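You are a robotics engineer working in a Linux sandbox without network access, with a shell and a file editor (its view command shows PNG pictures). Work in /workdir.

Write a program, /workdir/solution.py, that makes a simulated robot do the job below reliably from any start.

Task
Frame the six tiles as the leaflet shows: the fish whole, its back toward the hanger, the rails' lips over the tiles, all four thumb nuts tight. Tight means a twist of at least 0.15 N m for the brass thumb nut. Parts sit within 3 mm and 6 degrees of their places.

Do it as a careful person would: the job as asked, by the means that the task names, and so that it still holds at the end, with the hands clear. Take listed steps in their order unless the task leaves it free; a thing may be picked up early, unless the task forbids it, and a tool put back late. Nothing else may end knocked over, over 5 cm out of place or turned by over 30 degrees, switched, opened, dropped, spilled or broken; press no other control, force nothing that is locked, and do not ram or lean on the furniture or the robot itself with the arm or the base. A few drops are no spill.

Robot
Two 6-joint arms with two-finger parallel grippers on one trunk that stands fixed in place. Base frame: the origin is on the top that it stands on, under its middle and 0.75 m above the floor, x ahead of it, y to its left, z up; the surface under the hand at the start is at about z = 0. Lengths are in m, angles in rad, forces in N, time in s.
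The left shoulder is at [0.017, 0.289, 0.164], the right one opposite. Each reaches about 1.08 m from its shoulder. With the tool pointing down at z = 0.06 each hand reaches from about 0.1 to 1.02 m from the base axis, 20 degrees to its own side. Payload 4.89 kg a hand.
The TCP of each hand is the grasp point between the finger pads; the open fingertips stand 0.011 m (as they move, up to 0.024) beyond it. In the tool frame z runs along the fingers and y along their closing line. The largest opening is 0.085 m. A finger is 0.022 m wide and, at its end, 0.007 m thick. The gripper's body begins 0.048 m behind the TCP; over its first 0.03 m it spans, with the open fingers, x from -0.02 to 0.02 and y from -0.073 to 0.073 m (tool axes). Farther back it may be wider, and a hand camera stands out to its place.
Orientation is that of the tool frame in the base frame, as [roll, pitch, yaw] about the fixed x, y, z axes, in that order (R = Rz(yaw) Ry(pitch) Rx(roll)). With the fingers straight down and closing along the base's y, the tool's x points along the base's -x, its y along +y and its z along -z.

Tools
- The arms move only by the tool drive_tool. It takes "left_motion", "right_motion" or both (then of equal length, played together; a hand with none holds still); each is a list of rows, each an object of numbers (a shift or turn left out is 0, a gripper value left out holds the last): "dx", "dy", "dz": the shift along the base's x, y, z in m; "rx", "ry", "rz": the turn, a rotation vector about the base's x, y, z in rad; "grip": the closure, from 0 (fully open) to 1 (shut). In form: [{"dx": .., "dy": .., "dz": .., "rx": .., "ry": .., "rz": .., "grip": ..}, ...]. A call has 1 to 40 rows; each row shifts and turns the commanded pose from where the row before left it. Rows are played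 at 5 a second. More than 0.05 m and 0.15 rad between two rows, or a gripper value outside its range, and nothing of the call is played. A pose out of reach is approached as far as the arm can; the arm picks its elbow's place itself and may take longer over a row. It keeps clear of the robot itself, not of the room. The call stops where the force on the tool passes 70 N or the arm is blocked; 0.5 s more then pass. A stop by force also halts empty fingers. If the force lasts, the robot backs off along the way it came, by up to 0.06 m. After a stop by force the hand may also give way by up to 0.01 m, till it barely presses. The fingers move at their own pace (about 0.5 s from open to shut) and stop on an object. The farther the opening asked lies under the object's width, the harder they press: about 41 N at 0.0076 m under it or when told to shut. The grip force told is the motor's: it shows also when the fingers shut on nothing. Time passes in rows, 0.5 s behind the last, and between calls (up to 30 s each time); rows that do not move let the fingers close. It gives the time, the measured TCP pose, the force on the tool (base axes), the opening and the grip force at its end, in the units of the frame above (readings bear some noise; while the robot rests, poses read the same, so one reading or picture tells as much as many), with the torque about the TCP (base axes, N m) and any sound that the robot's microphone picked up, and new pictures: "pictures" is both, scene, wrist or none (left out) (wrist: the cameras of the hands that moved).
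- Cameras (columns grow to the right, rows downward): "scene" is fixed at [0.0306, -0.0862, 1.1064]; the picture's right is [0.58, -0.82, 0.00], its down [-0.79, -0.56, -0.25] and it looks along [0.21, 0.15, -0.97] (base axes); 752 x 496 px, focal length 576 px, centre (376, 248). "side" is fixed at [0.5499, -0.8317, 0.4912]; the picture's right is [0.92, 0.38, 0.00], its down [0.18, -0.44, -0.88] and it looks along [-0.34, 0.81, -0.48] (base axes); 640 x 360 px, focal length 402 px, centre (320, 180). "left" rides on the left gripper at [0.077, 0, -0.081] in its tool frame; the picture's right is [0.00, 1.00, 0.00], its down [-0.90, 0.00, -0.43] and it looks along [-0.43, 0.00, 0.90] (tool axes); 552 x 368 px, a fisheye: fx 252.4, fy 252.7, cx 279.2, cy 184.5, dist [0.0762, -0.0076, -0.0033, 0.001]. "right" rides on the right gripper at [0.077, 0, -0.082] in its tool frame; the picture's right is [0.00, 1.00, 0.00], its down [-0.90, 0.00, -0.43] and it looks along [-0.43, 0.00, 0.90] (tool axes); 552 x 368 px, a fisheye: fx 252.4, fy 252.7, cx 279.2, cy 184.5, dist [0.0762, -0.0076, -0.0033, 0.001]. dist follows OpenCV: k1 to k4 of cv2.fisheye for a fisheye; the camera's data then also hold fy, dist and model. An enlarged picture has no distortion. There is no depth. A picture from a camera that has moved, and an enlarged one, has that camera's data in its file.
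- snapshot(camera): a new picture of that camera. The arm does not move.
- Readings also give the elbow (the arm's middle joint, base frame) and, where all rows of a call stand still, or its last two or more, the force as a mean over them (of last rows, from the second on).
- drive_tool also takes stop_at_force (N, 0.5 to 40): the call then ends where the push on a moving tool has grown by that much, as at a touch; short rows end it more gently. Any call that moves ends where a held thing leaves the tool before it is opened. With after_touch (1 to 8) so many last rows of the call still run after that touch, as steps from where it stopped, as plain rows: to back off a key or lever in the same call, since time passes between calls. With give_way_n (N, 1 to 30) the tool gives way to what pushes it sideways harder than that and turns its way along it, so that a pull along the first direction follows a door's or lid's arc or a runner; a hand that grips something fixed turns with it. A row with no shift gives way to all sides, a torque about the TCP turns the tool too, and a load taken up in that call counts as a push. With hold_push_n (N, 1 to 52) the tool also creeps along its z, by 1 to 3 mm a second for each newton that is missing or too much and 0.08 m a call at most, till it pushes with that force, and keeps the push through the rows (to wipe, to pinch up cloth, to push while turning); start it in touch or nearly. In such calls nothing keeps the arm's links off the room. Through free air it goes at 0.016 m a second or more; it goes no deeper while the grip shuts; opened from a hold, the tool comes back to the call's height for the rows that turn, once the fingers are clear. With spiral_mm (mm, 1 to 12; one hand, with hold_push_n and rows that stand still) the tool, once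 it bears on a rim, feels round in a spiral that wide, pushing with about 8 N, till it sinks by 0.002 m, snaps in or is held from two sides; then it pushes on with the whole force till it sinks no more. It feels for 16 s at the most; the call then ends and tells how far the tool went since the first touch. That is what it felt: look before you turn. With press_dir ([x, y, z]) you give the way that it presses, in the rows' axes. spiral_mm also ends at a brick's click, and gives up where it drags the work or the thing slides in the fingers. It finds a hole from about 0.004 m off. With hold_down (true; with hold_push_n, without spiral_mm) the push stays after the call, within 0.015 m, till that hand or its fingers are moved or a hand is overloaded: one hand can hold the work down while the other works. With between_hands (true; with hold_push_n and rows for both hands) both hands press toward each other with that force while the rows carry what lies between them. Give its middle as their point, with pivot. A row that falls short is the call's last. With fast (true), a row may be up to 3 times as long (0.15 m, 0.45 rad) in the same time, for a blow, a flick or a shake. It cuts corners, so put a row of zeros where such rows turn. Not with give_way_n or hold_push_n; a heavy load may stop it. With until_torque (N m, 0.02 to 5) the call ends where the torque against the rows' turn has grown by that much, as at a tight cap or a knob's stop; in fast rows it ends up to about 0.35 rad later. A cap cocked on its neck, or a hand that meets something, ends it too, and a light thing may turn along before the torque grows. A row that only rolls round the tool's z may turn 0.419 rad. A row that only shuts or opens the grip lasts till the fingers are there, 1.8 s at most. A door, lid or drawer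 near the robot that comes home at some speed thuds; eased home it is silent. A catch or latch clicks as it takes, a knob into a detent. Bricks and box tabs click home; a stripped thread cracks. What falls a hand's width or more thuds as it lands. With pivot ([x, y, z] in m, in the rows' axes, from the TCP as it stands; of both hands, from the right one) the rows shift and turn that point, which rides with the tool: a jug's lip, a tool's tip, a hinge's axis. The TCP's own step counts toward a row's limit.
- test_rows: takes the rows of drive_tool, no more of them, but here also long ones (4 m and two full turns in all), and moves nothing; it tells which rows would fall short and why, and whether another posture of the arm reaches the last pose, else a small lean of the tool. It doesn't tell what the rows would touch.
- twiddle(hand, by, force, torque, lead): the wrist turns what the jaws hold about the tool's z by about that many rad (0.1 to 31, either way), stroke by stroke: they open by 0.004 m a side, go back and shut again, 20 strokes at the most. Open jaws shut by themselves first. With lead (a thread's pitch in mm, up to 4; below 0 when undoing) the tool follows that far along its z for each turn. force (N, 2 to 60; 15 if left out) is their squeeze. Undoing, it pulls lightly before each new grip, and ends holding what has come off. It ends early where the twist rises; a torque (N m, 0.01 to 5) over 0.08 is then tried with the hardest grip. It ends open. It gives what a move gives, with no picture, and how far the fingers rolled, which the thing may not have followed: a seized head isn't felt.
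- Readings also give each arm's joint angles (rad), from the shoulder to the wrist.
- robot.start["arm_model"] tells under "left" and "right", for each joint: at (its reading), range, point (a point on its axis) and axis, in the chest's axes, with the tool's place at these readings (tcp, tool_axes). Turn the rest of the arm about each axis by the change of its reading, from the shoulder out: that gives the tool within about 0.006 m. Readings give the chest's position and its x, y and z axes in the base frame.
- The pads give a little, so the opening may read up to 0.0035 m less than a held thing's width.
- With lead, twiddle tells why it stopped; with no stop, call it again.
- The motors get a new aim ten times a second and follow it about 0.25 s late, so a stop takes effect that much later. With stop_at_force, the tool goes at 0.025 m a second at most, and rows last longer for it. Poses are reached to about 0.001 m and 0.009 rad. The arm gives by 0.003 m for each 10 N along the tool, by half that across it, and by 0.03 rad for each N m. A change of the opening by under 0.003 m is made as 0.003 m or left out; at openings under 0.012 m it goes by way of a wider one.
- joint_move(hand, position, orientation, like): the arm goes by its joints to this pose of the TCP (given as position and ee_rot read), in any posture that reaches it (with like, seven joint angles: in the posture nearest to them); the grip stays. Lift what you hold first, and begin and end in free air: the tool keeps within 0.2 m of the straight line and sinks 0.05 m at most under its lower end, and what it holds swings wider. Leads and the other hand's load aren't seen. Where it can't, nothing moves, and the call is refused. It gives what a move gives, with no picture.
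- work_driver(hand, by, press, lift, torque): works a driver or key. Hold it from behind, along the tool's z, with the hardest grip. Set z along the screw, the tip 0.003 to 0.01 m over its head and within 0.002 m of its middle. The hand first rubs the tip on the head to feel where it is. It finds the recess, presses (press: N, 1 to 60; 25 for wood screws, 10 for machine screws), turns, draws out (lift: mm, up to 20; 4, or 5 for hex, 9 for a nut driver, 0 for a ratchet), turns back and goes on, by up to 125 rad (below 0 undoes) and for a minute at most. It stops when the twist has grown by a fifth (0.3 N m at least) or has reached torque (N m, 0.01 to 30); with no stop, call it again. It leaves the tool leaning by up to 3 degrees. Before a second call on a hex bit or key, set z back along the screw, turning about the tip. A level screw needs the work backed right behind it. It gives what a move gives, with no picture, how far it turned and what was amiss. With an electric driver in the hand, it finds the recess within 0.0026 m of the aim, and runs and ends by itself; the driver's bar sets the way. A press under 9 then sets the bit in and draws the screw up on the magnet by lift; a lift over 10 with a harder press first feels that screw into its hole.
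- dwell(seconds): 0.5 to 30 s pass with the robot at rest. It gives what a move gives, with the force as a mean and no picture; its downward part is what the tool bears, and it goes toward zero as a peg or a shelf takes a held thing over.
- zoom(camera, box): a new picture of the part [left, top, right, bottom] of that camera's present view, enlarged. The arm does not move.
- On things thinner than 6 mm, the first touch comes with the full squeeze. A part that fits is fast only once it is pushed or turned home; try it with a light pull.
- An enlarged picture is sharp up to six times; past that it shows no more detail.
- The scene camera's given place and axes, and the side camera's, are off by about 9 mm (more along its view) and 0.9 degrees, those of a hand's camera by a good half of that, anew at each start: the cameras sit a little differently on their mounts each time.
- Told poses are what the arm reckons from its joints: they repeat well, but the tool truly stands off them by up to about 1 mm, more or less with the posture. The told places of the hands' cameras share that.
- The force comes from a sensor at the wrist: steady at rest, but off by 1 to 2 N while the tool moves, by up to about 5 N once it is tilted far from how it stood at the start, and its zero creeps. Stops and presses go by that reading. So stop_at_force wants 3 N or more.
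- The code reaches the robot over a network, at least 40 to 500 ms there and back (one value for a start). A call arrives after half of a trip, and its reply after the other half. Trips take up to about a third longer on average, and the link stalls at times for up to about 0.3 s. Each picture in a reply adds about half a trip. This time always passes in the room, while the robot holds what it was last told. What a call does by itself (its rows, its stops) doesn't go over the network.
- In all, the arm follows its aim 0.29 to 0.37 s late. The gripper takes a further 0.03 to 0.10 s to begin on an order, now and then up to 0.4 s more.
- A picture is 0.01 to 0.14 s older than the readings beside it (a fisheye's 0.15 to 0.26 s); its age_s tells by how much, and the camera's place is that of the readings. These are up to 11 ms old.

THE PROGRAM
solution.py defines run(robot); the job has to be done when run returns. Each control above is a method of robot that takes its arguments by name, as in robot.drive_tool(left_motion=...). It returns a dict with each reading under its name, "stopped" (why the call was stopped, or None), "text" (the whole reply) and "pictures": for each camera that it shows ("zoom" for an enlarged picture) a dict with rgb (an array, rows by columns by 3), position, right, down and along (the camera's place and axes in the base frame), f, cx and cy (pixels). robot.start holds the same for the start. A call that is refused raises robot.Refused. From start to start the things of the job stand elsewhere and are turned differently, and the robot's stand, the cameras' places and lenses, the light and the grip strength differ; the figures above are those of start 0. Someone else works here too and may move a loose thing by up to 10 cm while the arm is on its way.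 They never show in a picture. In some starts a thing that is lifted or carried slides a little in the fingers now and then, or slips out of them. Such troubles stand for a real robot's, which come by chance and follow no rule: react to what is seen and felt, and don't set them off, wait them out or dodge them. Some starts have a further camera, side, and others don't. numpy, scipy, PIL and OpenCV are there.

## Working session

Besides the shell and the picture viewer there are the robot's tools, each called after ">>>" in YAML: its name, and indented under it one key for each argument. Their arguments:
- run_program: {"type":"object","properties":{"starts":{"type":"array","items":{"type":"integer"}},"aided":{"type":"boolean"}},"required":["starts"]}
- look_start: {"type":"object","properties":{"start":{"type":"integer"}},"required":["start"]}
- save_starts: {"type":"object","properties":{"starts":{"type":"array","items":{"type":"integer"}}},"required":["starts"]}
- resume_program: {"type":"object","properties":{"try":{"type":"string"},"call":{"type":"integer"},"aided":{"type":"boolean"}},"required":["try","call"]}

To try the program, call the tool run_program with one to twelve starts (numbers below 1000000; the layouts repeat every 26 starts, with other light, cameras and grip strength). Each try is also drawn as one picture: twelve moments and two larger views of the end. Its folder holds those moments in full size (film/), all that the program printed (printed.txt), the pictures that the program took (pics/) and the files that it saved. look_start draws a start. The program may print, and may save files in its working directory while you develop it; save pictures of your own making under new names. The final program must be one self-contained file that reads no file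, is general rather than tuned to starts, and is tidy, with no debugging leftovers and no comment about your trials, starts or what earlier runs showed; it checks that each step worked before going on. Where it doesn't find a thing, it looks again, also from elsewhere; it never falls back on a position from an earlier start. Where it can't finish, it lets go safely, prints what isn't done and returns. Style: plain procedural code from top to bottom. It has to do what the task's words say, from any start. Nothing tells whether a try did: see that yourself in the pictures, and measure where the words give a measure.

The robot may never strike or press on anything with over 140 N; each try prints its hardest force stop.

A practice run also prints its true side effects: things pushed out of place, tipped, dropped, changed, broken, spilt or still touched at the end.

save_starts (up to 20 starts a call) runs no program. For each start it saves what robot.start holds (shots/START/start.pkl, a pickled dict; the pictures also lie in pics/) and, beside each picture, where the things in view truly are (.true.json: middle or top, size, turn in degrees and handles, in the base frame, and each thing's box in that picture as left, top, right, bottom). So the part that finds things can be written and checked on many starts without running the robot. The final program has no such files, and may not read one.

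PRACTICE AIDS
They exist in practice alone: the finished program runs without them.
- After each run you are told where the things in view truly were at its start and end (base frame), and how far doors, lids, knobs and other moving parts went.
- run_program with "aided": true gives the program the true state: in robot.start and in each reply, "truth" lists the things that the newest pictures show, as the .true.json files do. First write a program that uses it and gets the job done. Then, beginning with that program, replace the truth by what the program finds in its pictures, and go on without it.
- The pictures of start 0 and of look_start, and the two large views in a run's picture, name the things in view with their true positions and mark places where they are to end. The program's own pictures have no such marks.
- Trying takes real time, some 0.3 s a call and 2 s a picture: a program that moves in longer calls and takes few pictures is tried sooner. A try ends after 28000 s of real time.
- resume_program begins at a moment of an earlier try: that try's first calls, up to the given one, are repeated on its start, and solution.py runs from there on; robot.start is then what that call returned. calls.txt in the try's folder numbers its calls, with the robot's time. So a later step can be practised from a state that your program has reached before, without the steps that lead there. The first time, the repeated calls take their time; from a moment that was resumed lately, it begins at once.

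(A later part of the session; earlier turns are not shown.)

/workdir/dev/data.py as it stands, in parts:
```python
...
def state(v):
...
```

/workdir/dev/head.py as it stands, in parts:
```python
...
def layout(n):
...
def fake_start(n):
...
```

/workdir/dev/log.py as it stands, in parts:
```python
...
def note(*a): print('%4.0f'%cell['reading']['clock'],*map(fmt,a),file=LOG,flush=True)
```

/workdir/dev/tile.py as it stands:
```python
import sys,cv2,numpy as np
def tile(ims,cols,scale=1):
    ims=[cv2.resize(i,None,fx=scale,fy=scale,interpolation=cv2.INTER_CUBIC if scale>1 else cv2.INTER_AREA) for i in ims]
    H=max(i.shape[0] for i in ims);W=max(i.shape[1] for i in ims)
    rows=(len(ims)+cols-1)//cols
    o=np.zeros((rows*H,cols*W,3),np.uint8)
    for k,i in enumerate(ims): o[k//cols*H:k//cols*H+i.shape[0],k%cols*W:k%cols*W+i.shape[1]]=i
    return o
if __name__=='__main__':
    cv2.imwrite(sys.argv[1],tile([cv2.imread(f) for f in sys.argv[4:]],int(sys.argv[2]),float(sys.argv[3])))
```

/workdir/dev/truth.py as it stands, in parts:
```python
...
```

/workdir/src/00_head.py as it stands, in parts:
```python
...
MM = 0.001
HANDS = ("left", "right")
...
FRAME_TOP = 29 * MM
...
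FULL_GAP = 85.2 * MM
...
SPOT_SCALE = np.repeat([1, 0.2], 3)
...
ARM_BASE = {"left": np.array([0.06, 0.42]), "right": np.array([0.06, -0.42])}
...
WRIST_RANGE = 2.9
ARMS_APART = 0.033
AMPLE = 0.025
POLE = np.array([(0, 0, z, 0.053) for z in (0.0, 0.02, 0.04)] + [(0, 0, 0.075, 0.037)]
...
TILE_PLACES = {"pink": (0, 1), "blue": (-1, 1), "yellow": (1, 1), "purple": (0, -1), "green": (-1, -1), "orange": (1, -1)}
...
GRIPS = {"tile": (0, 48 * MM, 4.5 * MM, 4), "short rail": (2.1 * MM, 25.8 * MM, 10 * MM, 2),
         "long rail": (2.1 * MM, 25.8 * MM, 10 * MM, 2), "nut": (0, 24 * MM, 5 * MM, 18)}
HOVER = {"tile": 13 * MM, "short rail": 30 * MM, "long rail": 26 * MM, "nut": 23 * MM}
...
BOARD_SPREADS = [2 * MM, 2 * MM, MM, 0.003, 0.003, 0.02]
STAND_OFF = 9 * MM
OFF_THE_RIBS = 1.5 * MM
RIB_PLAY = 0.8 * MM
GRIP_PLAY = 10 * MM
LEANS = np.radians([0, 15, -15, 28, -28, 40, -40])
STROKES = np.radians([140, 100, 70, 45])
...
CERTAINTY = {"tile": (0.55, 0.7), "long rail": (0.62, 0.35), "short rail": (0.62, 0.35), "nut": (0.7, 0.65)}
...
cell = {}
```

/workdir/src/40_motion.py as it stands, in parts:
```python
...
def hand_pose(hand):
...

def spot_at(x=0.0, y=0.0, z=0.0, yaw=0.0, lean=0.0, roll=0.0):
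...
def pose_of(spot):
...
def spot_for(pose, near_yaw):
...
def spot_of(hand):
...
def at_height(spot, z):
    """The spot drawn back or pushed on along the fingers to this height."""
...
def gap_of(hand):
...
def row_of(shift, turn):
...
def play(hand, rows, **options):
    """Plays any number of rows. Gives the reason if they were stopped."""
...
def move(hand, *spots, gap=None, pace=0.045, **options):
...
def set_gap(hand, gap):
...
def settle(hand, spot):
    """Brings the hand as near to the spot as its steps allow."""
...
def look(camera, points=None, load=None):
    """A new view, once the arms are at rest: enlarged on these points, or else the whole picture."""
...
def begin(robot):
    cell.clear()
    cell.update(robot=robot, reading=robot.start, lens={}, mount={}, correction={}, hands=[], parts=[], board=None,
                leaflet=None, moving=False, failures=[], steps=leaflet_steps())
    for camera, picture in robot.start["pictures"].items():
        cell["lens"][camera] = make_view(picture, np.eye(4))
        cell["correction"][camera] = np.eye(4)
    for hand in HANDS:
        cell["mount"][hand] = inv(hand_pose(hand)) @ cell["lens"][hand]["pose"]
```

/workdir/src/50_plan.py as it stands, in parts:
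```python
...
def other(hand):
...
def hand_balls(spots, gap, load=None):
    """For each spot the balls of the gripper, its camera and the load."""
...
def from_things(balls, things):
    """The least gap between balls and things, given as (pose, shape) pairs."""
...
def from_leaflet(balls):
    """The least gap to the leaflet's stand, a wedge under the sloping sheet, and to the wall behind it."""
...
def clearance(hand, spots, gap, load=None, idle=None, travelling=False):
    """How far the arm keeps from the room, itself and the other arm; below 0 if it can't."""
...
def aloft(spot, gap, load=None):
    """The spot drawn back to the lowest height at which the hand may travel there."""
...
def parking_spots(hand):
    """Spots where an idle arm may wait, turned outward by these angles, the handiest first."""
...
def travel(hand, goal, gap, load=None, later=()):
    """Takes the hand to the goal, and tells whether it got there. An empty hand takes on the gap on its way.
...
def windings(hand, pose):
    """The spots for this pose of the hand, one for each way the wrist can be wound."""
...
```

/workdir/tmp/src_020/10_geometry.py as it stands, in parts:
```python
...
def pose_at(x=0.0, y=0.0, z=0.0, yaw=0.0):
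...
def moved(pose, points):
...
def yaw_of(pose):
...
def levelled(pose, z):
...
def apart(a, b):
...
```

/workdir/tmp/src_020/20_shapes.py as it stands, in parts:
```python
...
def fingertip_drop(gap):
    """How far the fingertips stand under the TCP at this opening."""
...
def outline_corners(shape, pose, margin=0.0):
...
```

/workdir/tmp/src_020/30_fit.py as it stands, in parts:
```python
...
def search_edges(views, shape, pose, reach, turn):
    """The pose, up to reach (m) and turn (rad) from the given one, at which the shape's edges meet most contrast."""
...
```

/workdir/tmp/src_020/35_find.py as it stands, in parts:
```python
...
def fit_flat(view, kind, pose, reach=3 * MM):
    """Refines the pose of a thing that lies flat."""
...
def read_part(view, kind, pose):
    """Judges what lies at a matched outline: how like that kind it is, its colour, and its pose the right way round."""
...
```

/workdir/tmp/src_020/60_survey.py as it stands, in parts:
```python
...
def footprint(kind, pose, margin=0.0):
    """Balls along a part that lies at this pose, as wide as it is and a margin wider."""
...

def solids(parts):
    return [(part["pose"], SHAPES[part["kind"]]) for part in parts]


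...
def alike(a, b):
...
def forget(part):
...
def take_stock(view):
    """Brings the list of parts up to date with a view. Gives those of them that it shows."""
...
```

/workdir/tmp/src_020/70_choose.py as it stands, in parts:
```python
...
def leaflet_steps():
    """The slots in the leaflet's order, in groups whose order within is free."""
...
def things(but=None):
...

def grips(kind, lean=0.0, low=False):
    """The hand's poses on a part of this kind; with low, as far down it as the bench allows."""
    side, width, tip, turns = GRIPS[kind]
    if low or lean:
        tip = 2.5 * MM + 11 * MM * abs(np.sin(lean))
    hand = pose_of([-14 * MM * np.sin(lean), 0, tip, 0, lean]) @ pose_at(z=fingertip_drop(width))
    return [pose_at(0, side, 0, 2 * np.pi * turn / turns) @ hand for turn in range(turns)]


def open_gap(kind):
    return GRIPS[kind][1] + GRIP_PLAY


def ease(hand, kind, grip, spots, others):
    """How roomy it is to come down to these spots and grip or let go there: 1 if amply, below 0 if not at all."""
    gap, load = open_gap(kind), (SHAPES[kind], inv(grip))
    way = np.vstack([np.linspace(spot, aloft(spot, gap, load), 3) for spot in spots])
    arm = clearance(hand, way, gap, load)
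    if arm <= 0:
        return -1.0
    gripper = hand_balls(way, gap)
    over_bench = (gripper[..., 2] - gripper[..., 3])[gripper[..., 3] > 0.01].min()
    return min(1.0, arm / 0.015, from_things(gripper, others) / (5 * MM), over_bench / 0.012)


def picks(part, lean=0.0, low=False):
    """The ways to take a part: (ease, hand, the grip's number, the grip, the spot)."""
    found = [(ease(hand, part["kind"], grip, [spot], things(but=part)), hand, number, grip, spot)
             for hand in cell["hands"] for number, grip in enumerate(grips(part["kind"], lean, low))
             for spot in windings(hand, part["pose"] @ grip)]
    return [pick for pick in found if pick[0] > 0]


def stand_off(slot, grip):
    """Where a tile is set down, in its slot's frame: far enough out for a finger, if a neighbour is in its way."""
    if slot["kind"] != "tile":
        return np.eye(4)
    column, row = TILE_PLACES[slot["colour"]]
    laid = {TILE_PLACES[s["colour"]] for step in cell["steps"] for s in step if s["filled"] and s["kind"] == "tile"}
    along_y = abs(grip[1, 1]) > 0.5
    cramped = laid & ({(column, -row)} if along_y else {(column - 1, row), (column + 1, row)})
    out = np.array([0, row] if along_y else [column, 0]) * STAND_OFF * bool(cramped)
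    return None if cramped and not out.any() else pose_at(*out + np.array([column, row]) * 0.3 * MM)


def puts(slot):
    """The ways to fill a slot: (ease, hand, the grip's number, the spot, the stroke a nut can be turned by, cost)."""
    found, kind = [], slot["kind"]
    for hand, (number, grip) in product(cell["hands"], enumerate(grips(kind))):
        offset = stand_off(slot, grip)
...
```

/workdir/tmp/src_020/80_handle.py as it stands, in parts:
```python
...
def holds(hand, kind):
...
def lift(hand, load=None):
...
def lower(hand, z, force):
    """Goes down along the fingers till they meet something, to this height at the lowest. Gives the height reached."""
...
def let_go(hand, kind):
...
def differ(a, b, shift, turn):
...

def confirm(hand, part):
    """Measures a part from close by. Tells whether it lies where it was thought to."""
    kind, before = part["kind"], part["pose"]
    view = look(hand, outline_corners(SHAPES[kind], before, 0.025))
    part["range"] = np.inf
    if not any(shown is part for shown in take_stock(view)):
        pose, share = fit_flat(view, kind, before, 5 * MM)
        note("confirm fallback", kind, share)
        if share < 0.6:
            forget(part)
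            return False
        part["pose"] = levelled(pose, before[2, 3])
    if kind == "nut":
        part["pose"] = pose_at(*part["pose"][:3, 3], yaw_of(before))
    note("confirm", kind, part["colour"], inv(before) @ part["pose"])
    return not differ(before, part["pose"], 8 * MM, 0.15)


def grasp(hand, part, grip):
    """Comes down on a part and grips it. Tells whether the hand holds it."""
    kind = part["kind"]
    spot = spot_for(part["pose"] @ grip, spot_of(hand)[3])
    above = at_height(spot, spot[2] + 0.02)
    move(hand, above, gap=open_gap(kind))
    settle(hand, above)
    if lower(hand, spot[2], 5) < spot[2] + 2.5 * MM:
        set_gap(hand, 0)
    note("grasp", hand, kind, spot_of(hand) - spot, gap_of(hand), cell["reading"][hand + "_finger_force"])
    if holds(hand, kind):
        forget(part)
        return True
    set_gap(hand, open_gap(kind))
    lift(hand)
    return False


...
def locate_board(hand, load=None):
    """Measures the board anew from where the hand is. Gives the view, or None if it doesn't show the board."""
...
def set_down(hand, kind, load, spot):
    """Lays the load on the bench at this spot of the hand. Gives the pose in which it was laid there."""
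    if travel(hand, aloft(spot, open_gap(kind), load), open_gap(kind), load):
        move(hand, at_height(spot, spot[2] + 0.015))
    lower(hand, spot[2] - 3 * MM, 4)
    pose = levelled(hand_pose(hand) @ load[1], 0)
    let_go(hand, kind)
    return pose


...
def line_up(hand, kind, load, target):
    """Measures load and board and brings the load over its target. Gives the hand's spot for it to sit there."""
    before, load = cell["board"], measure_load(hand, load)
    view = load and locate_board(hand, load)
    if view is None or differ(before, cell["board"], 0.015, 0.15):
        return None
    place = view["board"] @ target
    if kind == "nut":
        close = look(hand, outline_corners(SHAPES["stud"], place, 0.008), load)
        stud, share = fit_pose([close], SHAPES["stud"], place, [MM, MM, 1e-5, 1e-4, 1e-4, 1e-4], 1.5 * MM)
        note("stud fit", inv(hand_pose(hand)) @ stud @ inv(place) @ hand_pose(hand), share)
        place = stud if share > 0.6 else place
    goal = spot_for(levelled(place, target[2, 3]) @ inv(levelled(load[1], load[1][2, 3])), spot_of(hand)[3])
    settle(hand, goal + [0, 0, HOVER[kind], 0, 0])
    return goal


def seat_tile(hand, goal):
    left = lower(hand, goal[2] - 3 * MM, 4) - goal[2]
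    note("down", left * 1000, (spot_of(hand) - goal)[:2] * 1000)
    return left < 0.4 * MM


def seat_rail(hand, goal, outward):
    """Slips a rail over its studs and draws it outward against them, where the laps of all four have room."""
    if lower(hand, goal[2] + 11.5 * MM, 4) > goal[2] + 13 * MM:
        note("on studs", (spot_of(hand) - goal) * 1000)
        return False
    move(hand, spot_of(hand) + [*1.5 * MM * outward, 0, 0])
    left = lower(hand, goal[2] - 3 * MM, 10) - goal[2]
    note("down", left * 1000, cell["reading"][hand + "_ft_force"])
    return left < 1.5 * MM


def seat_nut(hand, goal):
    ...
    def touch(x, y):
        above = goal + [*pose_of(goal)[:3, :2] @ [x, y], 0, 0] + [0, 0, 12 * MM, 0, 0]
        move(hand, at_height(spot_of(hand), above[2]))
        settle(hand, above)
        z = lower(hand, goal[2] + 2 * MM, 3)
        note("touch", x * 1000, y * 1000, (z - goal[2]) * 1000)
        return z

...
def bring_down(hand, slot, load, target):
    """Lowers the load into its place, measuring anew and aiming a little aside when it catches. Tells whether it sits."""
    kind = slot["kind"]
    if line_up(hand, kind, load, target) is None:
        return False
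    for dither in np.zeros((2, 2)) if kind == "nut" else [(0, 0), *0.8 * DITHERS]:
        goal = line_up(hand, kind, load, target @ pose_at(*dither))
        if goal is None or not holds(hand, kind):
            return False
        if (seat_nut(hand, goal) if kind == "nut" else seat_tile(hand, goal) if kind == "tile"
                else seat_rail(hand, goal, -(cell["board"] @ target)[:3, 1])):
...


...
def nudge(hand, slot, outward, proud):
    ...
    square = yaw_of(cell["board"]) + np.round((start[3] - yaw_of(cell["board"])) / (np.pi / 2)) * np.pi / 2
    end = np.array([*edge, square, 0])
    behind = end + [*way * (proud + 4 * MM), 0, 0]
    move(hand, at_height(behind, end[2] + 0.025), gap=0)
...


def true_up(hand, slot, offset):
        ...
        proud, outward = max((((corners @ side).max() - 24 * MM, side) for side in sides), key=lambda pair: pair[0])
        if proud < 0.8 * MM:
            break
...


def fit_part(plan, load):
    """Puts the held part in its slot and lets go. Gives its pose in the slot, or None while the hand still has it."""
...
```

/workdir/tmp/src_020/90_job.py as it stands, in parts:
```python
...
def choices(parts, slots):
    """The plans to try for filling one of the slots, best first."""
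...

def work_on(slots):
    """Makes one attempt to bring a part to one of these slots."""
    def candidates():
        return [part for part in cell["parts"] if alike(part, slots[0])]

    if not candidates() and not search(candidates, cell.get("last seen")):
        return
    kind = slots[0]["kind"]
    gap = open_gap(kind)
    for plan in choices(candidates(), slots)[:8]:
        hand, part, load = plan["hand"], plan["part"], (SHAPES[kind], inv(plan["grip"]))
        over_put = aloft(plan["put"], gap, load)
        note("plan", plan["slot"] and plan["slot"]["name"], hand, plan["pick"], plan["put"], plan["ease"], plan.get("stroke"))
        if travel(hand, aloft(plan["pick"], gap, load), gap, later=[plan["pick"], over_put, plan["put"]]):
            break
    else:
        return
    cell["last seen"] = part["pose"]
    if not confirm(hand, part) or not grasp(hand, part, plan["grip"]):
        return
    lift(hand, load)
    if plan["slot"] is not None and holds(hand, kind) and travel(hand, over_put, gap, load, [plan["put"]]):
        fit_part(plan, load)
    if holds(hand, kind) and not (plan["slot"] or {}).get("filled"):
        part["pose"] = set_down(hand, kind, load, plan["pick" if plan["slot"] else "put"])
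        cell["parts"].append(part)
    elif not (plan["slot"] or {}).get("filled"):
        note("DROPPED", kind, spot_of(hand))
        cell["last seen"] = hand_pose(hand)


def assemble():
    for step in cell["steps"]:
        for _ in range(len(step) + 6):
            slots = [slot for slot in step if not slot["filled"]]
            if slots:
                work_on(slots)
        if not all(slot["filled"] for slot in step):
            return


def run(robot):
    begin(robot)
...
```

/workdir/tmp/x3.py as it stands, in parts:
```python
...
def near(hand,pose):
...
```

```bash
cd /workdir; python3 - <<'E'
def edit(p,*pairs):
    t=open(p).read()
    for a,b in pairs:
        assert t.count(a)==1,(p,a,t.count(a))
        t=t.replace(a,b)
    open(p,'w').write(t)
p='src/70_choose.py'; t=open(p).read()
t=t[:t.index('def grips(')]+'''def open_gap(kind):
    return GRIPS[kind][1] + GRIP_PLAY


def grips(kind):
    """The hand's upright poses on a part of this kind, with which it can be put in its slot."""
    side, width, tip, turns = GRIPS[kind]
    return [pose_at(0, side, tip + fingertip_drop(width), 2 * np.pi * turn / turns) for turn in range(turns)]


def leaning_grips(part):
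    """The hand's poses on a part however it lies, at all leans, each as deep as there is room for the fingertips."""
    kind, others, found = part["kind"], things(but=part), []
    middle = moved(part["pose"], [0, GRIPS[kind][0], SHAPES[kind]["outline"][1, 2] - 5 * MM])
    for grip, lean in product(grips(kind), LEANS):
        x, y, z = (part["pose"] @ grip)[:3, 1]
        hand = pose_of(spot_at(*middle, np.arctan2(-x, y), 0, np.arcsin(z))) @ pose_of(spot_at(lean=lean))
        for depth in np.linspace(5, -2 - 9 * abs(np.sin(lean)), 6) * MM if abs(z) < STEEPEST_GRIP else ():
            deep = hand @ pose_at(z=fingertip_drop(GRIPS[kind][1]) - depth)
            balls = hand_balls(spot_for(deep, 0)[None], GRIPS[kind][1] + GRIP_PLAY / 2)[0]
            if min((balls[:, 2] - balls[:, 3]).min(), from_things(balls, others)) > 2.4 * MM:
                found.append(inv(part["pose"]) @ deep)
                break
    return found


def ease(hand, kind, grip, spots, others):
    """How roomy it is to come down to these spots and grip or let go there: 1 if amply, below 0 if not at all.

    It counts for less each time that the hand has failed there.
    """
    gap, load = open_gap(kind), (SHAPES[kind], inv(grip))
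    way = np.vstack([np.linspace(spot, aloft(spot, gap, load), 3) for spot in spots])
    arm = clearance(hand, way, gap, load)
    if arm <= 0:
        return -1.0
    gripper = hand_balls(way, gap)
    over_bench = (gripper[..., 2] - gripper[..., 3])[gripper[..., 3] > 0.01].min()
    failures = sum(failed == hand and np.abs((spot - spots[0]) * SPOT_SCALE).max() < 0.03 for failed, spot in cell["failures"])
    return min(1.0, arm / 0.015, from_things(gripper, others) / (5 * MM), over_bench / 0.012) * 0.5 ** failures


def picks(part, ways):
    """The ways to take a part with one of these grips: (ease, hand, the grip's number, the grip, the spot)."""
    found = [(ease(hand, part["kind"], grip, [spot], things(but=part)), hand, number, grip, spot)
             for hand in cell["hands"] for number, grip in enumerate(ways) for spot in windings(hand, part["pose"] @ grip)]
    return [pick for pick in found if pick[0] > 0]


def stand_off(slot, grip):
    """Where a tile is set down, in its slot's frame: off the ribs, and off a neighbour that is in a finger's way."""
    if slot["kind"] != "tile":
        return np.eye(4)
    column, row = TILE_PLACES[slot["colour"]]
    laid = {TILE_PLACES[s["colour"]] for step in cell["steps"] for s in step if s["filled"] and s["kind"] == "tile"}
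    across = int(abs(grip[1, 1]) > 0.5)
    out = np.array([column, row]) * OFF_THE_RIBS
    if laid & ({(column, -row)} if across else {(column - 1, row), (column + 1, row)}):
        out[across] *= STAND_OFF / OFF_THE_RIBS
        return pose_at(*out) if out[across] else None
    return pose_at(*out)


def puts(slot):
    """The ways to fill a slot: (ease, hand, the grip's number, the spot, the stroke a nut can be turned by, cost)."""
    found, kind = [], slot["kind"]
    for hand, (number, grip) in product(cell["hands"], enumerate(grips(kind))):
        offset = stand_off(slot, grip)
        for spot in [] if offset is None else windings(hand, cell["board"] @ slot["pose"] @ offset @ grip):
            for stroke in STROKES if kind == "nut" else [0.0]:
                sweep = np.linspace(spot, spot - spot_at(yaw=stroke), 1 + int(stroke / 0.3))
                cost = 0.5 * np.linalg.norm(offset[:2, 3]) / STAND_OFF - 0.3 * stroke
                found.append((ease(hand, kind, grip, sweep, []), hand, number, spot, stroke, cost))
                if found[-1][0] >= 1:
                    break
    return [put for put in found if put[0] > 0]


def plans(parts, ways_in):
    """The ways to bring one of the parts straight to a slot, given as pairs of a slot and a put; best first."""
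    found = []
    for part in filter(lies_flat, parts):
        for pick_ease, hand, number, grip, pick in picks(part, grips(part["kind"])):
            for slot, (put_ease, put_hand, put_number, put, stroke, cost) in ways_in:
                if hand != put_hand or (number != put_number and slot["kind"] != "nut"):
                    continue
                effort = np.abs((put - pick) * SPOT_SCALE).sum() + np.abs((spot_of(hand) - pick) * SPOT_SCALE).sum()
                cost += 0.3 * effort + 4 * max(0, np.linalg.norm(pick[:2] - ARM_BASE[hand]) - 0.7)
                found.append({"part": part, "slot": slot, "hand": hand, "grip": grip, "pick": pick, "put": put,
                              "stroke": stroke, "ease": min(pick_ease, put_ease), "cost": cost})
    return sorted(found, key=lambda plan: plan["cost"] - 4 * plan["ease"])


def free_places(part):
    """Poses on the bench with ample room all round for this part, the nearest first."""
    places = [pose_at(x, y, 0, yaw_of(part["pose"]) + turn) for x in np.arange(0.14, 0.43, 0.03)
              for y in np.arange(-0.33, 0.34, 0.03) for turn in np.radians([0, 45, -45, 90, -90])]
    places.sort(key=lambda pose: apart(pose, part["pose"]) + 0.04 * abs(yaw_of(inv(pose) @ part["pose"])))
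    for pose in places:
        balls = footprint(part["kind"], pose, 0.03)
        if from_things(balls, things(but=part)) > 0 and from_leaflet(balls) > 0.015:
            yield pose


def laying(kind, grip):
    """The hand's pose over a place for laying the part as nearly upright as it can, and the tilt that is left."""
    lean = np.arctan2(-grip[2, 0], grip[2, 2])
    tilt = np.clip(lean, LEANS.min(), LEANS.max()) - lean
    hand = grip @ pose_of(spot_at(lean=tilt))
    return pose_at(z=-outline_corners(SHAPES[kind], hand @ inv(grip))[:, 2].min()) @ hand, abs(tilt)


def detours(parts, ways_in):
    """The ways to move a part that lies awkwardly to a free place, from which it can be taken upright; best first."""
    enough, found = 0.95 * max(put[0] for _, put in ways_in), []
    for part in parts:
        kind, ways_out = part["kind"], []
        for pick_ease, hand, _, grip, pick in picks(part, leaning_grips(part)):
            cost = 0.5 * np.abs(pick[4:]).sum() + 3 * laying(kind, grip)[1] - pick_ease
            ways_out.append({"part": part, "slot": None, "hand": hand, "grip": grip, "pick": pick, "ease": pick_ease, "cost": cost})
        places = list(islice((pose for pose in islice(free_places(part), 200 if ways_out else 0)
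                              if any(plan["ease"] >= enough for plan in plans([dict(part, pose=pose)], ways_in))), 10))
        for plan in sorted(ways_out, key=lambda plan: plan["cost"])[:12] if places else ():
            spots = [spot for pose in places for spot in windings(plan["hand"], pose @ laying(kind, plan["grip"])[0])]
            eases = [ease(plan["hand"], kind, plan["grip"], [spot], things(but=part)) for spot in spots]
            if max(eases, default=0) > 0.3:
                found.append(dict(plan, put=spots[np.argmax(np.array(eases) - [0.01 * abs(spot - plan["pick"])[3] for spot in spots])]))
    return sorted(found, key=lambda plan: plan["cost"])
'''
open(p,'w').write(t)
edit('src/00_head.py',("LEANS = np.radians([0, 15, -15, 28, -28, 40, -40])","LEANS = np.radians([0, 15, -15, 30, -30, 43, -43])\nSTEEPEST_GRIP = 0.6"))
edit('src/60_survey.py',('def solids(parts):','''def lies_flat(part):
    return part["pose"][2, 3] == 0 and part["pose"][2, 2] == 1


def solids(parts):'''))
E
cat > dev/feas.py <<'E'
exec(open('/workdir/dev/head.py').read())
for n in (map(int,sys.argv[1:]) if sys.argv[1:] else range(26)):
    fake_start(n); T=layout(n); t0=time.time()
    cell.update(steps=leaflet_steps(),hands=HANDS,leaflet=[t for t in T if t['kind']=='leaflet'][0]['pose'],board=[t for t in T if t['kind']=='board'][0]['pose'],parts=[t for t in T if t['kind'] in GRIPS])
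    at={h:parking_spots(h)[0] for h in HANDS}; spot_of=lambda h:at[h]; gap_of=lambda h:0.05
    def follow(hand,path,gap=None):
        if path is None: return False
        at[hand]=path[-1]; return True
    out=[len(cell['parts'])]
    if 'make_room' in globals():
        b=best_tow(); 
        if b is not None: cell['board']=b; out.append('TOW')
    def route(p):
        h=p['hand']; k=p['part']['kind']; g=open_gap(k); L=(SHAPES[k],inv(p['grip'])); a,b=aloft(p['pick'],g,L),aloft(p['put'],g,L)
        if not travel(h,a,g,later=[p['pick'],b,p['put']]): return 'nopath1'
        if clearance(h,p['pick'],g,L,at[other(h)])<0: return 'blocked pick'
        if not travel(h,b,g,L,[p['put']]): return 'nopath2'
        if clearance(h,p['put'],g,L,at[other(h)])<0: return 'blocked put'
    for step in cell['steps']:
        for _ in range(len(step)*2):
            S=[s for s in step if not s['filled']]
            if not S: break
            P=[p for p in cell['parts'] if alike(p,S[0])]
            if not P: out.append('missing '+S[0]['name']); break
            errs=[]
            for p in choices(P,S)[:8]:
                r=route(p)
                if not r: break
                errs.append(r)
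            else: out.append(('FAIL',S[0]['name'],errs,np.round(P[0]['pose'][:2,3],2).tolist())); S[0]['filled']=True; continue
            if errs: out.append((S[0]['name'],errs))
            if p['slot'] is None:
                out.append(f"{S[0]['name']} detour {p['hand'][0]} e{p['ease']:.2f} l{np.degrees(p['pick'][4]):.0f}"); p['part']['pose']=levelled(pose_of(p['put'])@inv(p['grip']),0); continue
            if p['ease']<.6 or (p['stroke'] and p['stroke']<1.5): out.append((p['slot']['name'],round(p['ease'],2),round(float(p['stroke']),1)))
            p['slot']['filled']=True; forget(p['part'])
    print(n,round(time.time()-t0),out,flush=True)
E
export OMP_NUM_THREADS=1; (python3 dev/feas.py $(seq 0 12) > tmp/o1.txt 2>&1 & python3 dev/feas.py $(seq 13 25) > tmp/o2.txt 2>&1; wait); cat tmp/o1.txt tmp/o2.txt | cut -c1-600
```

```text
0 10 [14, 'pink tile detour l e1.00 l30', 'yellow tile detour l e1.00 l30', 'orange tile detour l e1.00 l-15', 'thumb nut 1 detour l e1.00 l30', 'thumb nut 3 detour r e1.00 l30']
1 5 [14, 'pink tile detour l e1.00 l15', 'yellow tile detour l e1.00 l-15']
2 5 [14, 'yellow tile detour r e1.00 l-15', ('short rail at the tail', 0.2, 0.0)]
3 6 [14, 'yellow tile detour l e1.00 l15', 'orange tile detour r e1.00 l-15', ('thumb nut 3', 0.78, 0.8)]
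4 6 [14, 'pink tile detour l e1.00 l-30', 'green tile detour r e1.00 l-15', 'short rail at the head detour l e1.00 l15', 'thumb nut 4 detour l e1.00 l-30']
5 9 [14, 'thumb nut 2 detour r e1.00 l30', 'thumb nut 4 detour l e0.82 l30']
6 5 [14, 'pink tile detour l e1.00 l-30', 'short rail at the head detour l e1.00 l-30']
7 5 [14, 'orange tile detour l e1.00 l-30', ('orange tile', 0.25, 0.0), 'short rail at the tail detour r e1.00 l30', ('short rail at the tail', 0.56, 0.0), ('long rail at the belly', 0.56, 0.0), ('FAIL', 'thumb nut 3', [], [0.14, -0.28])]
8 7 [14, 'yellow tile detour r e1.00 l-0', 'thumb nut 1 detour l e1.00 l-15']
9 6 [14, 'pink tile detour r e1.00 l-15', 'short rail at the head detour r e1.00 l-15', 'thumb nut 2 detour l e1.00 l-15']
10 5 [14, 'green tile detour l e1.00 l43']
11 9 [14, 'blue tile detour l e1.00 l30', 'thumb nut 2 detour r e1.00 l15', 'thumb nut 4 detour r e1.00 l-30']
12 9 [14, 'pink tile detour l e0.91 l-15', 'thumb nut 2 detour l e1.00 l-15', 'thumb nut 4 detour l e1.00 l-15']
13 5 [14, 'pink tile detour l e1.00 l30', 'yellow tile detour l e1.00 l-30', ('FAIL', 'long rail at the belly', [], [0.48, 0.11])]
14 12 [14, 'thumb nut 1 detour l e1.00 l15', 'thumb nut 2 detour l e1.00 l-30', 'thumb nut 4 detour l e1.00 l-30']
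15 5 [14, 'pink tile detour l e1.00 l-15', 'yellow tile detour l e1.00 l-15']
16 6 [14, 'pink tile detour l e1.00 l30', 'green tile detour l e0.87 l-43', 'thumb nut 3 detour l e1.00 l-15']
17 4 [14]
18 7 [14, 'pink tile detour l e1.00 l15', 'short rail at the head detour r e1.00 l43', 'thumb nut 4 detour r e1.00 l-30']
19 7 [14, 'purple tile detour r e1.00 l-15', 'short rail at the head detour r e1.00 l30', 'thumb nut 2 detour l e1.00 l30']
20 4 [14, 'short rail at the head detour l e0.31 l-30']
21 6 [14, 'purple tile detour l e1.00 l-15', 'thumb nut 2 detour l e1.00 l15']
22 5 [14, 'green tile detour l e1.00 l-30', 'short rail at the tail detour r e1.00 l-15']
23 6 [14, 'yellow tile detour l e0.89 l-30', 'short rail at the head detour r e1.00 l30', ('FAIL', 'long rail at the belly', [], [0.44, -0.17]), ('thumb nut 2', 1.0, 0.8)]
24 9 [14, 'pink tile detour l e1.00 l-15', ('blue tile', ['nopath1', 'nopath1', 'nopath1', 'nopath1', 'nopath1', 'nopath1']), 'blue tile detour r e1.00 l43', 'thumb nut 1 detour l e1.00 l-15']
25 5 [14, ('thumb nut 1', 1.0, 1.2)]
```

```bash
cd /workdir; cat > tmp/v8.py <<'E'
exec(open('/workdir/dev/head.py').read())
for n in (13,23,7,2,20):
    fake_start(n); T=layout(n)
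    cell.update(steps=leaflet_steps(),hands=HANDS,leaflet=[t for t in T if t['kind']=='leaflet'][0]['pose'],board=[t for t in T if t['kind']=='board'][0]['pose'],parts=[t for t in T if t['kind'] in ('long rail','nut','short rail')])
    print(n,[(t['kind'],t['pose'][:2,3].round(3).tolist(),round(np.degrees(yaw_of(t['pose']))),t.get('guess')) for t in T if t['kind'] in('leaflet','board','long rail')])
    for st in cell['steps']:
        print('  ',[(s['name'],round(max([p[0] for p in puts(s)],default=-1),2)) for s in st],end='')
    print()
    for p in cell['parts']:
        if 'rail' in p['kind']:
            print('  ',p['kind'],p['pose'][:2,3].round(2),[(round(k[0],2),k[1]) for k in picks(p,grips(p['kind']))],'lean',[(round(k[0],2),k[1][0],round(np.degrees(k[4][4]))) for k in picks(p,leaning_grips(p))][:8], len(list(free_places(p))))
E
python3 tmp/v8.py | cut -c1-520
```

```text
13 [('board', [0.305, 0.02], -90, None), ('long rail', [0.482, 0.11], -91, None), ('long rail', [0.457, -0.311], 87, None), ('leaflet', [0.49, 0.03], -90, 1)]
   [('pink tile', 1.0)]   [('blue tile', 1.0)]   [('yellow tile', 1.0)]   [('purple tile', 1.0)]   [('green tile', 1.0)]   [('orange tile', 1.0)]   [('short rail at the tail', 1.0), ('short rail at the head', 1.0)]   [('long rail at the back', 1.0), ('long rail at the belly', 1.0)]   [('thumb nut 1', 1.0), ('thumb nut 2', 1.0), ('thumb nut 3', 1.0), ('thumb nut 4', 1.0)]
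   short rail [ 0.3  -0.17] [(1.0, 'left'), (1.0, 'left'), (1.0, 'right')] lean [(1.0, 'l', 0), (1.0, 'l', 15), (1.0, 'l', -15), (1.0, 'l', 30), (1.0, 'l', -30), (1.0, 'l', 43), (1.0, 'l', -43), (1.0, 'l', 0)] 314
   long rail [0.48 0.11] [] lean [] 233
   short rail [ 0.16 -0.14] [(1.0, 'left'), (1.0, 'left'), (1.0, 'right'), (1.0, 'right')] lean [(1.0, 'l', 0), (1.0, 'l', 15), (1.0, 'l', -15), (1.0, 'l', 30), (0.75, 'l', -30), (1.0, 'l', 43), (1.0, 'l', 0), (1.0, 'l', 15)] 316
   long rail [ 0.46 -0.31] [(1.0, 'left'), (1.0, 'left'), (1.0, 'right'), (1.0, 'right')] lean [(1.0, 'l', 0), (1.0, 'l', 15), (1.0, 'l', 30), (1.0, 'l', 43), (1.0, 'l', 0), (1.0, 'l', -15), (1.0, 'l', -30), (1.0, 'l', -43)] 233
23 [('board', [0.175, 0.033], -65, None), ('long rail', [0.404, 0.09], -128, None), ('long rail', [0.442, -0.169], -109, None), ('leaflet', [0.514, -0.035], -92, None)]
   [('pink tile', 1.0)]   [('blue tile', 1.0)]   [('yellow tile', 1.0)]   [('purple tile', 1.0)]   [('green tile', 0.92)]   [('orange tile', 1.0)]   [('short rail at the tail', 1.0), ('short rail at the head', 1.0)]   [('long rail at the back', 1.0), ('long rail at the belly', -1)]   [('thumb nut 1', 1.0), ('thumb nut 2', 1.0), ('thumb nut 3', 1.0), ('thumb nut 4', 1.0)]
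   short rail [ 0.31 -0.24] [(1.0, 'left'), (1.0, 'left'), (1.0, 'right'), (1.0, 'right')] lean [(1.0, 'l', 0), (1.0, 'l', 15), (1.0, 'l', -15), (1.0, 'l', 30), (1.0, 'l', -30), (1.0, 'l', -43), (1.0, 'l', 0), (1.0, 'l', 15)] 355
   long rail [0.4  0.09] [(1.0, 'left'), (1.0, 'left'), (1.0, 'right')] lean [(1.0, 'l', 0), (1.0, 'l', 15), (1.0, 'l', -15), (1.0, 'l', 30), (1.0, 'l', -30), (1.0, 'l', 43), (1.0, 'l', -43), (1.0, 'l', 0)] 300
   short rail [ 0.24 -0.43] [] lean [(1.0, 'r', 30), (1.0, 'r', 43), (1.0, 'r', -30), (1.0, 'r', -43)] 288
   long rail [ 0.44 -0.17] [(1.0, 'left'), (1.0, 'left'), (1.0, 'right'), (1.0, 'right')] lean [(1.0, 'l', 0), (1.0, 'l', 15), (1.0, 'l', -15), (1.0, 'l', 30), (1.0, 'l', -30), (1.0, 'l', 43), (1.0, 'l', -43), (1.0, 'l', 0)] 241
7 [('board', [0.183, -0.006], -149, None), ('long rail', [0.355, 0.186], -91, None), ('long rail', [0.385, -0.224], 93, None), ('leaflet', [0.46, -0.026], -93, None)]
   [('pink tile', 1.0)]   [('blue tile', 1.0)]   [('yellow tile', 1.0)]   [('purple tile', 1.0)]   [('green tile', 1.0)]   [('orange tile', 0.22)]   [('short rail at the tail', 0.56), ('short rail at the head', 1.0)]   [('long rail at the back', 1.0), ('long rail at the belly', 0.56)]   [('thumb nut 1', 1.0), ('thumb nut 2', 1.0), ('thumb nut 3', -1), ('thumb nut 4', 1.0)]
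   short rail [ 0.44 -0.43] [(1.0, 'right'), (1.0, 'right')] lean [(1.0, 'l', 15), (1.0, 'l', 30), (0.08, 'l', 43), (1.0, 'l', -15), (1.0, 'l', -30), (0.08, 'l', -43), (1.0, 'r', 0), (1.0, 'r', 15)] 163
   long rail [0.36 0.19] [(1.0, 'left'), (1.0, 'left'), (1.0, 'right'), (1.0, 'right')] lean [(1.0, 'l', 0), (1.0, 'l', 15), (1.0, 'l', -15), (1.0, 'l', 30), (1.0, 'l', -30), (1.0, 'l', 43), (1.0, 'l', -43), (1.0, 'l', 0)] 274
   short rail [ 0.22 -0.37] [] lean [(1.0, 'r', 30), (1.0, 'r', 43), (1.0, 'r', -30), (1.0, 'r', -43)] 181
   long rail [ 0.38 -0.22] [(1.0, 'left'), (1.0, 'left'), (1.0, 'right'), (1.0, 'right')] lean [(1.0, 'l', 0), (1.0, 'l', 15), (1.0, 'l', -15), (1.0, 'l', 30), (1.0, 'l', -30), (1.0, 'l', 43), (1.0, 'l', 0), (1.0, 'l', 15)] 163
2 [('board', [0.234, -0.001], -178, None), ('long rail', [0.452, 0.046], -67, None), ('long rail', [0.41, -0.196], -17, None), ('leaflet', [0.522, -0.03], -90, None)]
   [('pink tile', 1.0)]   [('blue tile', 1.0)]   [('yellow tile', 1.0)]   [('purple tile', 1.0)]   [('green tile', 1.0)]   [('orange tile', 1.0)]   [('short rail at the tail', 0.2), ('short rail at the head', 1.0)]   [('long rail at the back', 1.0), ('long rail at the belly', 1.0)]   [('thumb nut 1', 1.0), ('thumb nut 2', 1.0), ('thumb nut 3', 1.0), ('thumb nut 4', 1.0)]
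   short rail [ 0.08 -0.22] [(1.0, 'left'), (1.0, 'left')] lean [(1.0, 'l', 0), (1.0, 'l', 15), (1.0, 'l', -15), (1.0, 'l', -30), (1.0, 'l', -43), (1.0, 'l', 0), (1.0, 'l', 15), (1.0, 'l', -15)] 354
   long rail [0.45 0.05] [(1.0, 'left'), (1.0, 'left'), (1.0, 'right'), (1.0, 'right')] lean [(1.0, 'l', 0), (1.0, 'l', 15), (1.0, 'l', -15), (1.0, 'l', 30), (1.0, 'l', -30), (1.0, 'l', 43), (1.0, 'l', -43), (1.0, 'l', 0)] 336
   short rail [ 0.38 -0.3 ] [(1.0, 'left'), (1.0, 'left'), (1.0, 'right')] lean [(1.0, 'l', 0), (1.0, 'l', 15), (1.0, 'l', -15), (1.0, 'l', 30), (1.0, 'l', -30), (1.0, 'l', 43), (1.0, 'l', 0), (1.0, 'l', 15)] 352
   long rail [ 0.41 -0.2 ] [(0.88, 'left'), (0.88, 'left'), (0.88, 'right'), (0.88, 'right')] lean [(0.88, 'l', 0), (0.88, 'l', 15), (0.88, 'l', -15), (0.86, 'l', 30), (0.88, 'l', -30), (0.88, 'l', -43), (0.88, 'l', 0), (0.88, 'l', 15)] 296
20 [('board', [0.305, -0.03], -90, None), ('long rail', [0.443, 0.189], -94, None), ('long rail', [0.435, -0.18], 90, None), ('leaflet', [0.52, -0.06], -88, None)]
   [('pink tile', 1.0)]   [('blue tile', 1.0)]   [('yellow tile', 1.0)]   [('purple tile', 1.0)]   [('green tile', 1.0)]   [('orange tile', 1.0)]   [('short rail at the tail', 1.0), ('short rail at the head', 1.0)]   [('long rail at the back', 1.0), ('long rail at the belly', 1.0)]   [('thumb nut 1', 1.0), ('thumb nut 2', 1.0), ('thumb nut 3', 1.0), ('thumb nut 4', 1.0)]
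   short rail [ 0.34 -0.25] [(1.0, 'left'), (1.0, 'left'), (1.0, 'right'), (1.0, 'right')] lean [(1.0, 'l', 0), (1.0, 'l', 15), (1.0, 'l', -15), (1.0, 'l', 30), (0.14, 'l', -30), (1.0, 'l', 43), (1.0, 'l', 0), (1.0, 'l', 15)] 401
   long rail [0.44 0.19] [(1.0, 'left'), (1.0, 'left'), (1.0, 'right'), (1.0, 'right')] lean [(1.0, 'l', 0), (1.0, 'l', 15), (1.0, 'l', -15), (1.0, 'l', 30), (1.0, 'l', -30), (1.0, 'l', 43), (1.0, 'l', -43), (1.0, 'l', 0)] 372
   short rail [ 0.1  -0.28] [] lean [(0.31, 'l', -30), (0.15, 'l', -43), (0.31, 'l', 30), (0.15, 'l', 43)] 418
   long rail [ 0.44 -0.18] [(1.0, 'left'), (1.0, 'left'), (1.0, 'right'), (1.0, 'right')] lean [(1.0, 'l', 0), (1.0, 'l', 15), (1.0, 'l', -15), (1.0, 'l', 30), (1.0, 'l', -30), (1.0, 'l', 43), (1.0, 'l', 0), (1.0, 'l', 15)] 291
```

```bash
cd /workdir; python3 - <<'E'
def edit(p,*pairs):
    t=open(p).read()
    for a,b in pairs:
        assert t.count(a)==1,(p,a,t.count(a))
        t=t.replace(a,b)
    open(p,'w').write(t)
edit('src/00_head.py',("ARMS_APART = 0.033\nAMPLE = 0.025","ARMS_APART = 0.025\nAMPLE = 0.025"),
("STAND_OFF = 9 * MM\n","HANDIEST_PLACE = (0.3, 0)\nTOW = 42 * MM\nSTAND_OFF = 9 * MM\n"))
edit('src/80_handle.py',
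('''def confirm(hand, part):
    """Measures a part from close by. Tells whether it lies where it was thought to."""
    kind, before = part["kind"], part["pose"]
    view = look(hand, outline_corners(SHAPES[kind], before, 0.025))
    part["range"] = np.inf
    if not any(shown is part for shown in take_stock(view)):
        pose, share = fit_flat(view, kind, before, 5 * MM)
        note("confirm fallback", kind, share)
        if share < 0.6:
            forget(part)
            return False
        part["pose"] = levelled(pose, before[2, 3])
    if kind == "nut":
        part["pose"] = pose_at(*part["pose"][:3, 3], yaw_of(before))
    note("confirm", kind, part["colour"], inv(before) @ part["pose"])
    return not differ(before, part["pose"], 8 * MM, 0.15)
''','''def confirm(hand, part):
    """Measures a part that lies flat from close by. Tells whether it lies as it was thought to."""
    kind, before = part["kind"], part["pose"]
    view = look(hand, outline_corners(SHAPES[kind], before, 0.025))
    likeness, colour, pose = read_part(view, kind, search_edges([view], SHAPES[kind], before, 8 * MM, 0.05) @ pose_at(0, GRIPS[kind][0]))
    note("confirm", kind, part["colour"], likeness, inv(before) @ pose)
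    if likeness < CERTAINTY[kind][1] or colour != part["colour"]:
        forget(part)
        return False
    part["pose"] = pose_at(*pose[:2, 3], 0, yaw_of(before if kind == "nut" else pose))
    part["range"] = 0.0
    return not differ(before, part["pose"], 8 * MM, 0.15)
'''),
('''def grasp(hand, part, grip):
    """Comes down on a part and grips it. Tells whether the hand holds it."""
    kind = part["kind"]
    spot = spot_for(part["pose"] @ grip, spot_of(hand)[3])
    above = at_height(spot, spot[2] + 0.02)
    move(hand, above, gap=open_gap(kind))
    settle(hand, above)
    if lower(hand, spot[2], 5) < spot[2] + 2.5 * MM:
        set_gap(hand, 0)
    note("grasp", hand, kind, spot_of(hand) - spot, gap_of(hand), cell["reading"][hand + "_finger_force"])
    if holds(hand, kind):
        forget(part)
        return True
    set_gap(hand, open_gap(kind))
    lift(hand)
    return False
''','''def close_on(hand, spot, gap):
    """Comes down to a spot with the fingers this far open, and shuts them if it gets there."""
    above = at_height(spot, spot[2] + 0.02)
    move(hand, above, gap=gap)
    settle(hand, above)
    if lower(hand, spot[2], 5) < spot[2] + 2.5 * MM:
        set_gap(hand, 0)
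    note("close on", hand, (spot_of(hand) - spot) * 1000, gap_of(hand), cell["reading"][hand + "_finger_force"])


def grasp(hand, part, grip):
    """Grips a part, which then counts as loose no more, and tells whether the hand holds it."""
    kind, spot = part["kind"], spot_for(part["pose"] @ grip, spot_of(hand)[3])
    forget(part)
    close_on(hand, spot, open_gap(kind))
    if holds(hand, kind):
        return True
    cell["failures"].append((hand, spot))
    set_gap(hand, open_gap(kind))
    lift(hand)
    return False
'''),
('''    lower(hand, spot[2] - 3 * MM, 4)
    pose = levelled(hand_pose(hand) @ load[1], 0)
    let_go(hand, kind)
    return pose
''','''    lower(hand, spot[2] - 6 * MM, 4)
    pose = hand_pose(hand) @ load[1]
    let_go(hand, kind)
    return pose


def tow_board():
    """Draws the board by a bare stud toward the middle of the bench, the way on which least lies about."""
    middle = cell["board"][:2, 3]
    way = complex(*HANDIEST_PLACE - middle)
    shifts = [way * min(1, TOW / abs(way)) * np.exp(1j * turn) for turn in (0, 0.4, -0.4, 0.8, -0.8)]
    ends = [pose_at(shift.real, shift.imag) @ cell["board"] for shift in shifts]
    balls = np.vstack([footprint(part["kind"], part["pose"]) for part in cell["parts"]])
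    end = max(ends, key=lambda pose: min(from_things(balls, [(pose, SHAPES["board"])]), 0.01))
    shift = spot_at(*end[:2, 3] - middle)
    studs = [cell["board"] @ slot["pose"] for slot in cell["steps"][-1] if not slot["filled"]]
    for stud in sorted(studs, key=lambda stud: -stud[:2, 3] @ shift[:2]):
        for hand, turn in product(cell["hands"], np.arange(4) * np.pi / 2):
            for spot in windings(hand, pose_at(*stud[:2, 3], FRAME_TOP + 2 * MM + fingertip_drop(0), np.angle(way) + turn)):
                if clearance(hand, [spot, spot + shift], 0.025) > 0.015 and travel(hand, aloft(spot, 0.025), 0.025, later=[spot]):
                    before = cell["board"]
                    if locate_board(hand) is None or differ(before, cell["board"], 5 * MM, 0.05):
                        return
                    close_on(hand, spot + spot_at(*(cell["board"] @ inv(before) @ stud - stud)[:2, 3]), 0.025)
                    if abs(gap_of(hand) - 5 * MM) < 3 * MM:
                        move(hand, spot_of(hand) + shift, pace=0.005, stop_at_force=20)
                        cell["board"] = end
                    set_gap(hand, 0.025)
                    move(hand, at_height(spot_of(hand), 0.15), gap=FULL_GAP)
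                    locate_board(hand)
                    note("towed", inv(before) @ cell["board"])
                    return
'''),
("goal + [0, 0, HOVER[kind], 0, 0]","goal + spot_at(z=HOVER[kind])"),
('''def seat_tile(hand, goal):
    left = lower(hand, goal[2] - 3 * MM, 4) - goal[2]
    note("down", left * 1000, (spot_of(hand) - goal)[:2] * 1000)
    return left < 0.4 * MM
''','''def seat_tile(hand, goal, offset):
    """Sets a tile down and, with a light push on it, rubs it in between the ribs and up to those that it is near."""
    left = lower(hand, goal[2] - 3 * MM, 4) - goal[2]
    if left > 4 * MM:
        note("caught", left * 1000)
        return False
    rubs = [] if abs(offset[0]) > 0.5 * MM else [(2 * MM, 0), (0, 0), (-4 * MM, 0), (0, 0), (2 * MM, 0)]
    inward = -np.sign(offset.round(3)) * (OFF_THE_RIBS + RIB_PLAY) * (np.abs(offset) < STAND_OFF / 2)
    play(hand, [row_of(cell["board"][:3, :2] @ rub, [0, 0, 0]) for rub in [(0, 0), *rubs, inward]], hold_push_n=4)
    note("down", left * 1000, (spot_of(hand) - goal)[2] * 1000, cell["board"][:3, :2].T @ (spot_of(hand) - goal)[:3] * 1000, cell["reading"][hand + "_ft_force"])
    return True
'''),
("spot_of(hand) + [*1.5 * MM * outward, 0, 0]","spot_of(hand) + spot_at(*1.5 * MM * outward)"),
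("goal + [*pose_of(goal)[:3, :2] @ [x, y], 0, 0] + [0, 0, 12 * MM, 0, 0]","goal + spot_at(*pose_of(goal)[:3, :3] @ [x, y, 12 * MM])"),
('''seat_tile(hand, goal) if kind == "tile"''','''seat_tile(hand, goal, (target - slot["pose"])[:2, 3]) if kind == "tile"'''),
('''    end = np.array([*edge, square, 0])
    behind = end + [*way * (proud + 4 * MM), 0, 0]''','''    end = spot_at(*edge - RIB_PLAY * way, square)
    behind = end + spot_at(*way * (proud + 5 * MM))'''),
("        if proud < 0.8 * MM:","        if proud < 1.1 * MM:"))
t=open('src/90_job.py').read()
t=t[:t.index('def work_on')]+'''def work_on(slots):
    """Makes one attempt to bring a part to one of these slots."""
    def candidates():
        return [part for part in cell["parts"] if alike(part, slots[0])]

    if len(candidates()) < len(slots):
        search(lambda: len(candidates()) >= len(slots), cell["last seen"])
    kind = slots[0]["kind"]
    gap = open_gap(kind)
    for plan in choices(candidates(), slots)[:8]:
        hand, part, load = plan["hand"], plan["part"], (SHAPES[kind], inv(plan["grip"]))
        over_put = aloft(plan["put"], gap, load)
        note("plan", plan["slot"]["name"] if plan["slot"] else "detour", hand, plan["pick"], plan["put"], plan["ease"], plan.get("stroke"))
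        if travel(hand, aloft(plan["pick"], gap, load), gap, later=[plan["pick"], over_put, plan["put"]]):
            break
        cell["failures"].append((hand, plan["pick"]))
    else:
        return
    cell["last seen"] = part["pose"]
    if not confirm(hand, part) or not grasp(hand, part, plan["grip"]):
        return
    lift(hand, load)
    if plan["slot"] is not None and holds(hand, kind) and travel(hand, over_put, gap, load, [plan["put"]]):
        fit_part(plan, load)
    if holds(hand, kind) and not (plan["slot"] or {}).get("filled"):
        if plan["slot"]:
            cell["failures"].append((hand, plan["put"]))
        part["pose"] = levelled(set_down(hand, kind, load, plan["pick" if plan["slot"] else "put"]), 0)
        cell["parts"].append(part)
    elif not (plan["slot"] or {}).get("filled"):
        note("DROPPED", kind, spot_of(hand))
        cell["last seen"] = hand_pose(hand)


def cramped():
    """Whether the board lies so that the hands have little room at a slot that is still to fill."""
    return any(all(put[0] < 0.5 for put in puts(slot)) for step in cell["steps"] for slot in step if not slot["filled"])


def assemble():
    if cramped():
        tow_board()
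    for step in cell["steps"]:
        for _ in range(len(step) * 2 + 6):
            slots = [slot for slot in step if not slot["filled"]]
            if slots:
                work_on(slots)
        if not all(slot["filled"] for slot in step):
            return


'''+t[t.index('def run(robot)'):]
open('src/90_job.py','w').write(t)
edit('src/40_motion.py',("    for camera, picture in robot.start","    cell[\"last seen\"] = None\n    for camera, picture in robot.start"))
E
cat >> dev/rec.py <<'E'

NCALL=[0]
_call2=call
def call(name,**a):
    NCALL[0]+=1
    return _call2(name,**a)
def dump_state():
    S={k:v for k,v in cell.items() if k not in('robot','reading')}
    S['lens']={k:{**{a:b for a,b in v.items() if a not in('log','rgb')},'size':v['rgb'].shape} for k,v in cell['lens'].items()}
    pickle.dump(S,open('state_%d.pkl'%NCALL[0],'wb'))
_work_on=work_on
def work_on(slots):
    dump_state(); note('STATE',NCALL[0])
    return _work_on(slots)
E
cat > dev/resume.sh <<'E'
#!/bin/bash
# usage: resume.sh run call [extra files]   builds a solution that goes on from a dumped state
cd /workdir; python3 - "$1" "$2" <<'P' > tmp/state.py
import sys,base64,zlib
b=base64.b64encode(zlib.compress(open(f'runs/{sys.argv[1]}/state_{sys.argv[2]}.pkl','rb').read())).decode()
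print(f'''
def begin(robot):
    import base64,zlib
    cell.clear(); cell.update(pickle.loads(zlib.decompress(base64.b64decode("{b}"))))
    for v in cell['lens'].values(): v['rgb']=np.zeros(v['size'],np.uint8)
    cell.update(robot=robot,reading=robot.start); NCALL[0]={sys.argv[2]}
    if 'left_position' not in robot.start: call('dwell',seconds=.5)
def get_bearings(): return True
def kit_complete(): return True
_search3=search
def search(found,near=None): return True if found is kit_complete else _search3(found,near)
''')
P
shift; shift; dev/build.sh dev/truth.py dev/log.py dev/rec.py tmp/state.py "$@"
E
chmod +x dev/resume.sh; dev/build.sh dev/truth.py dev/log.py dev/rec.py
```

```text
(no output)
```

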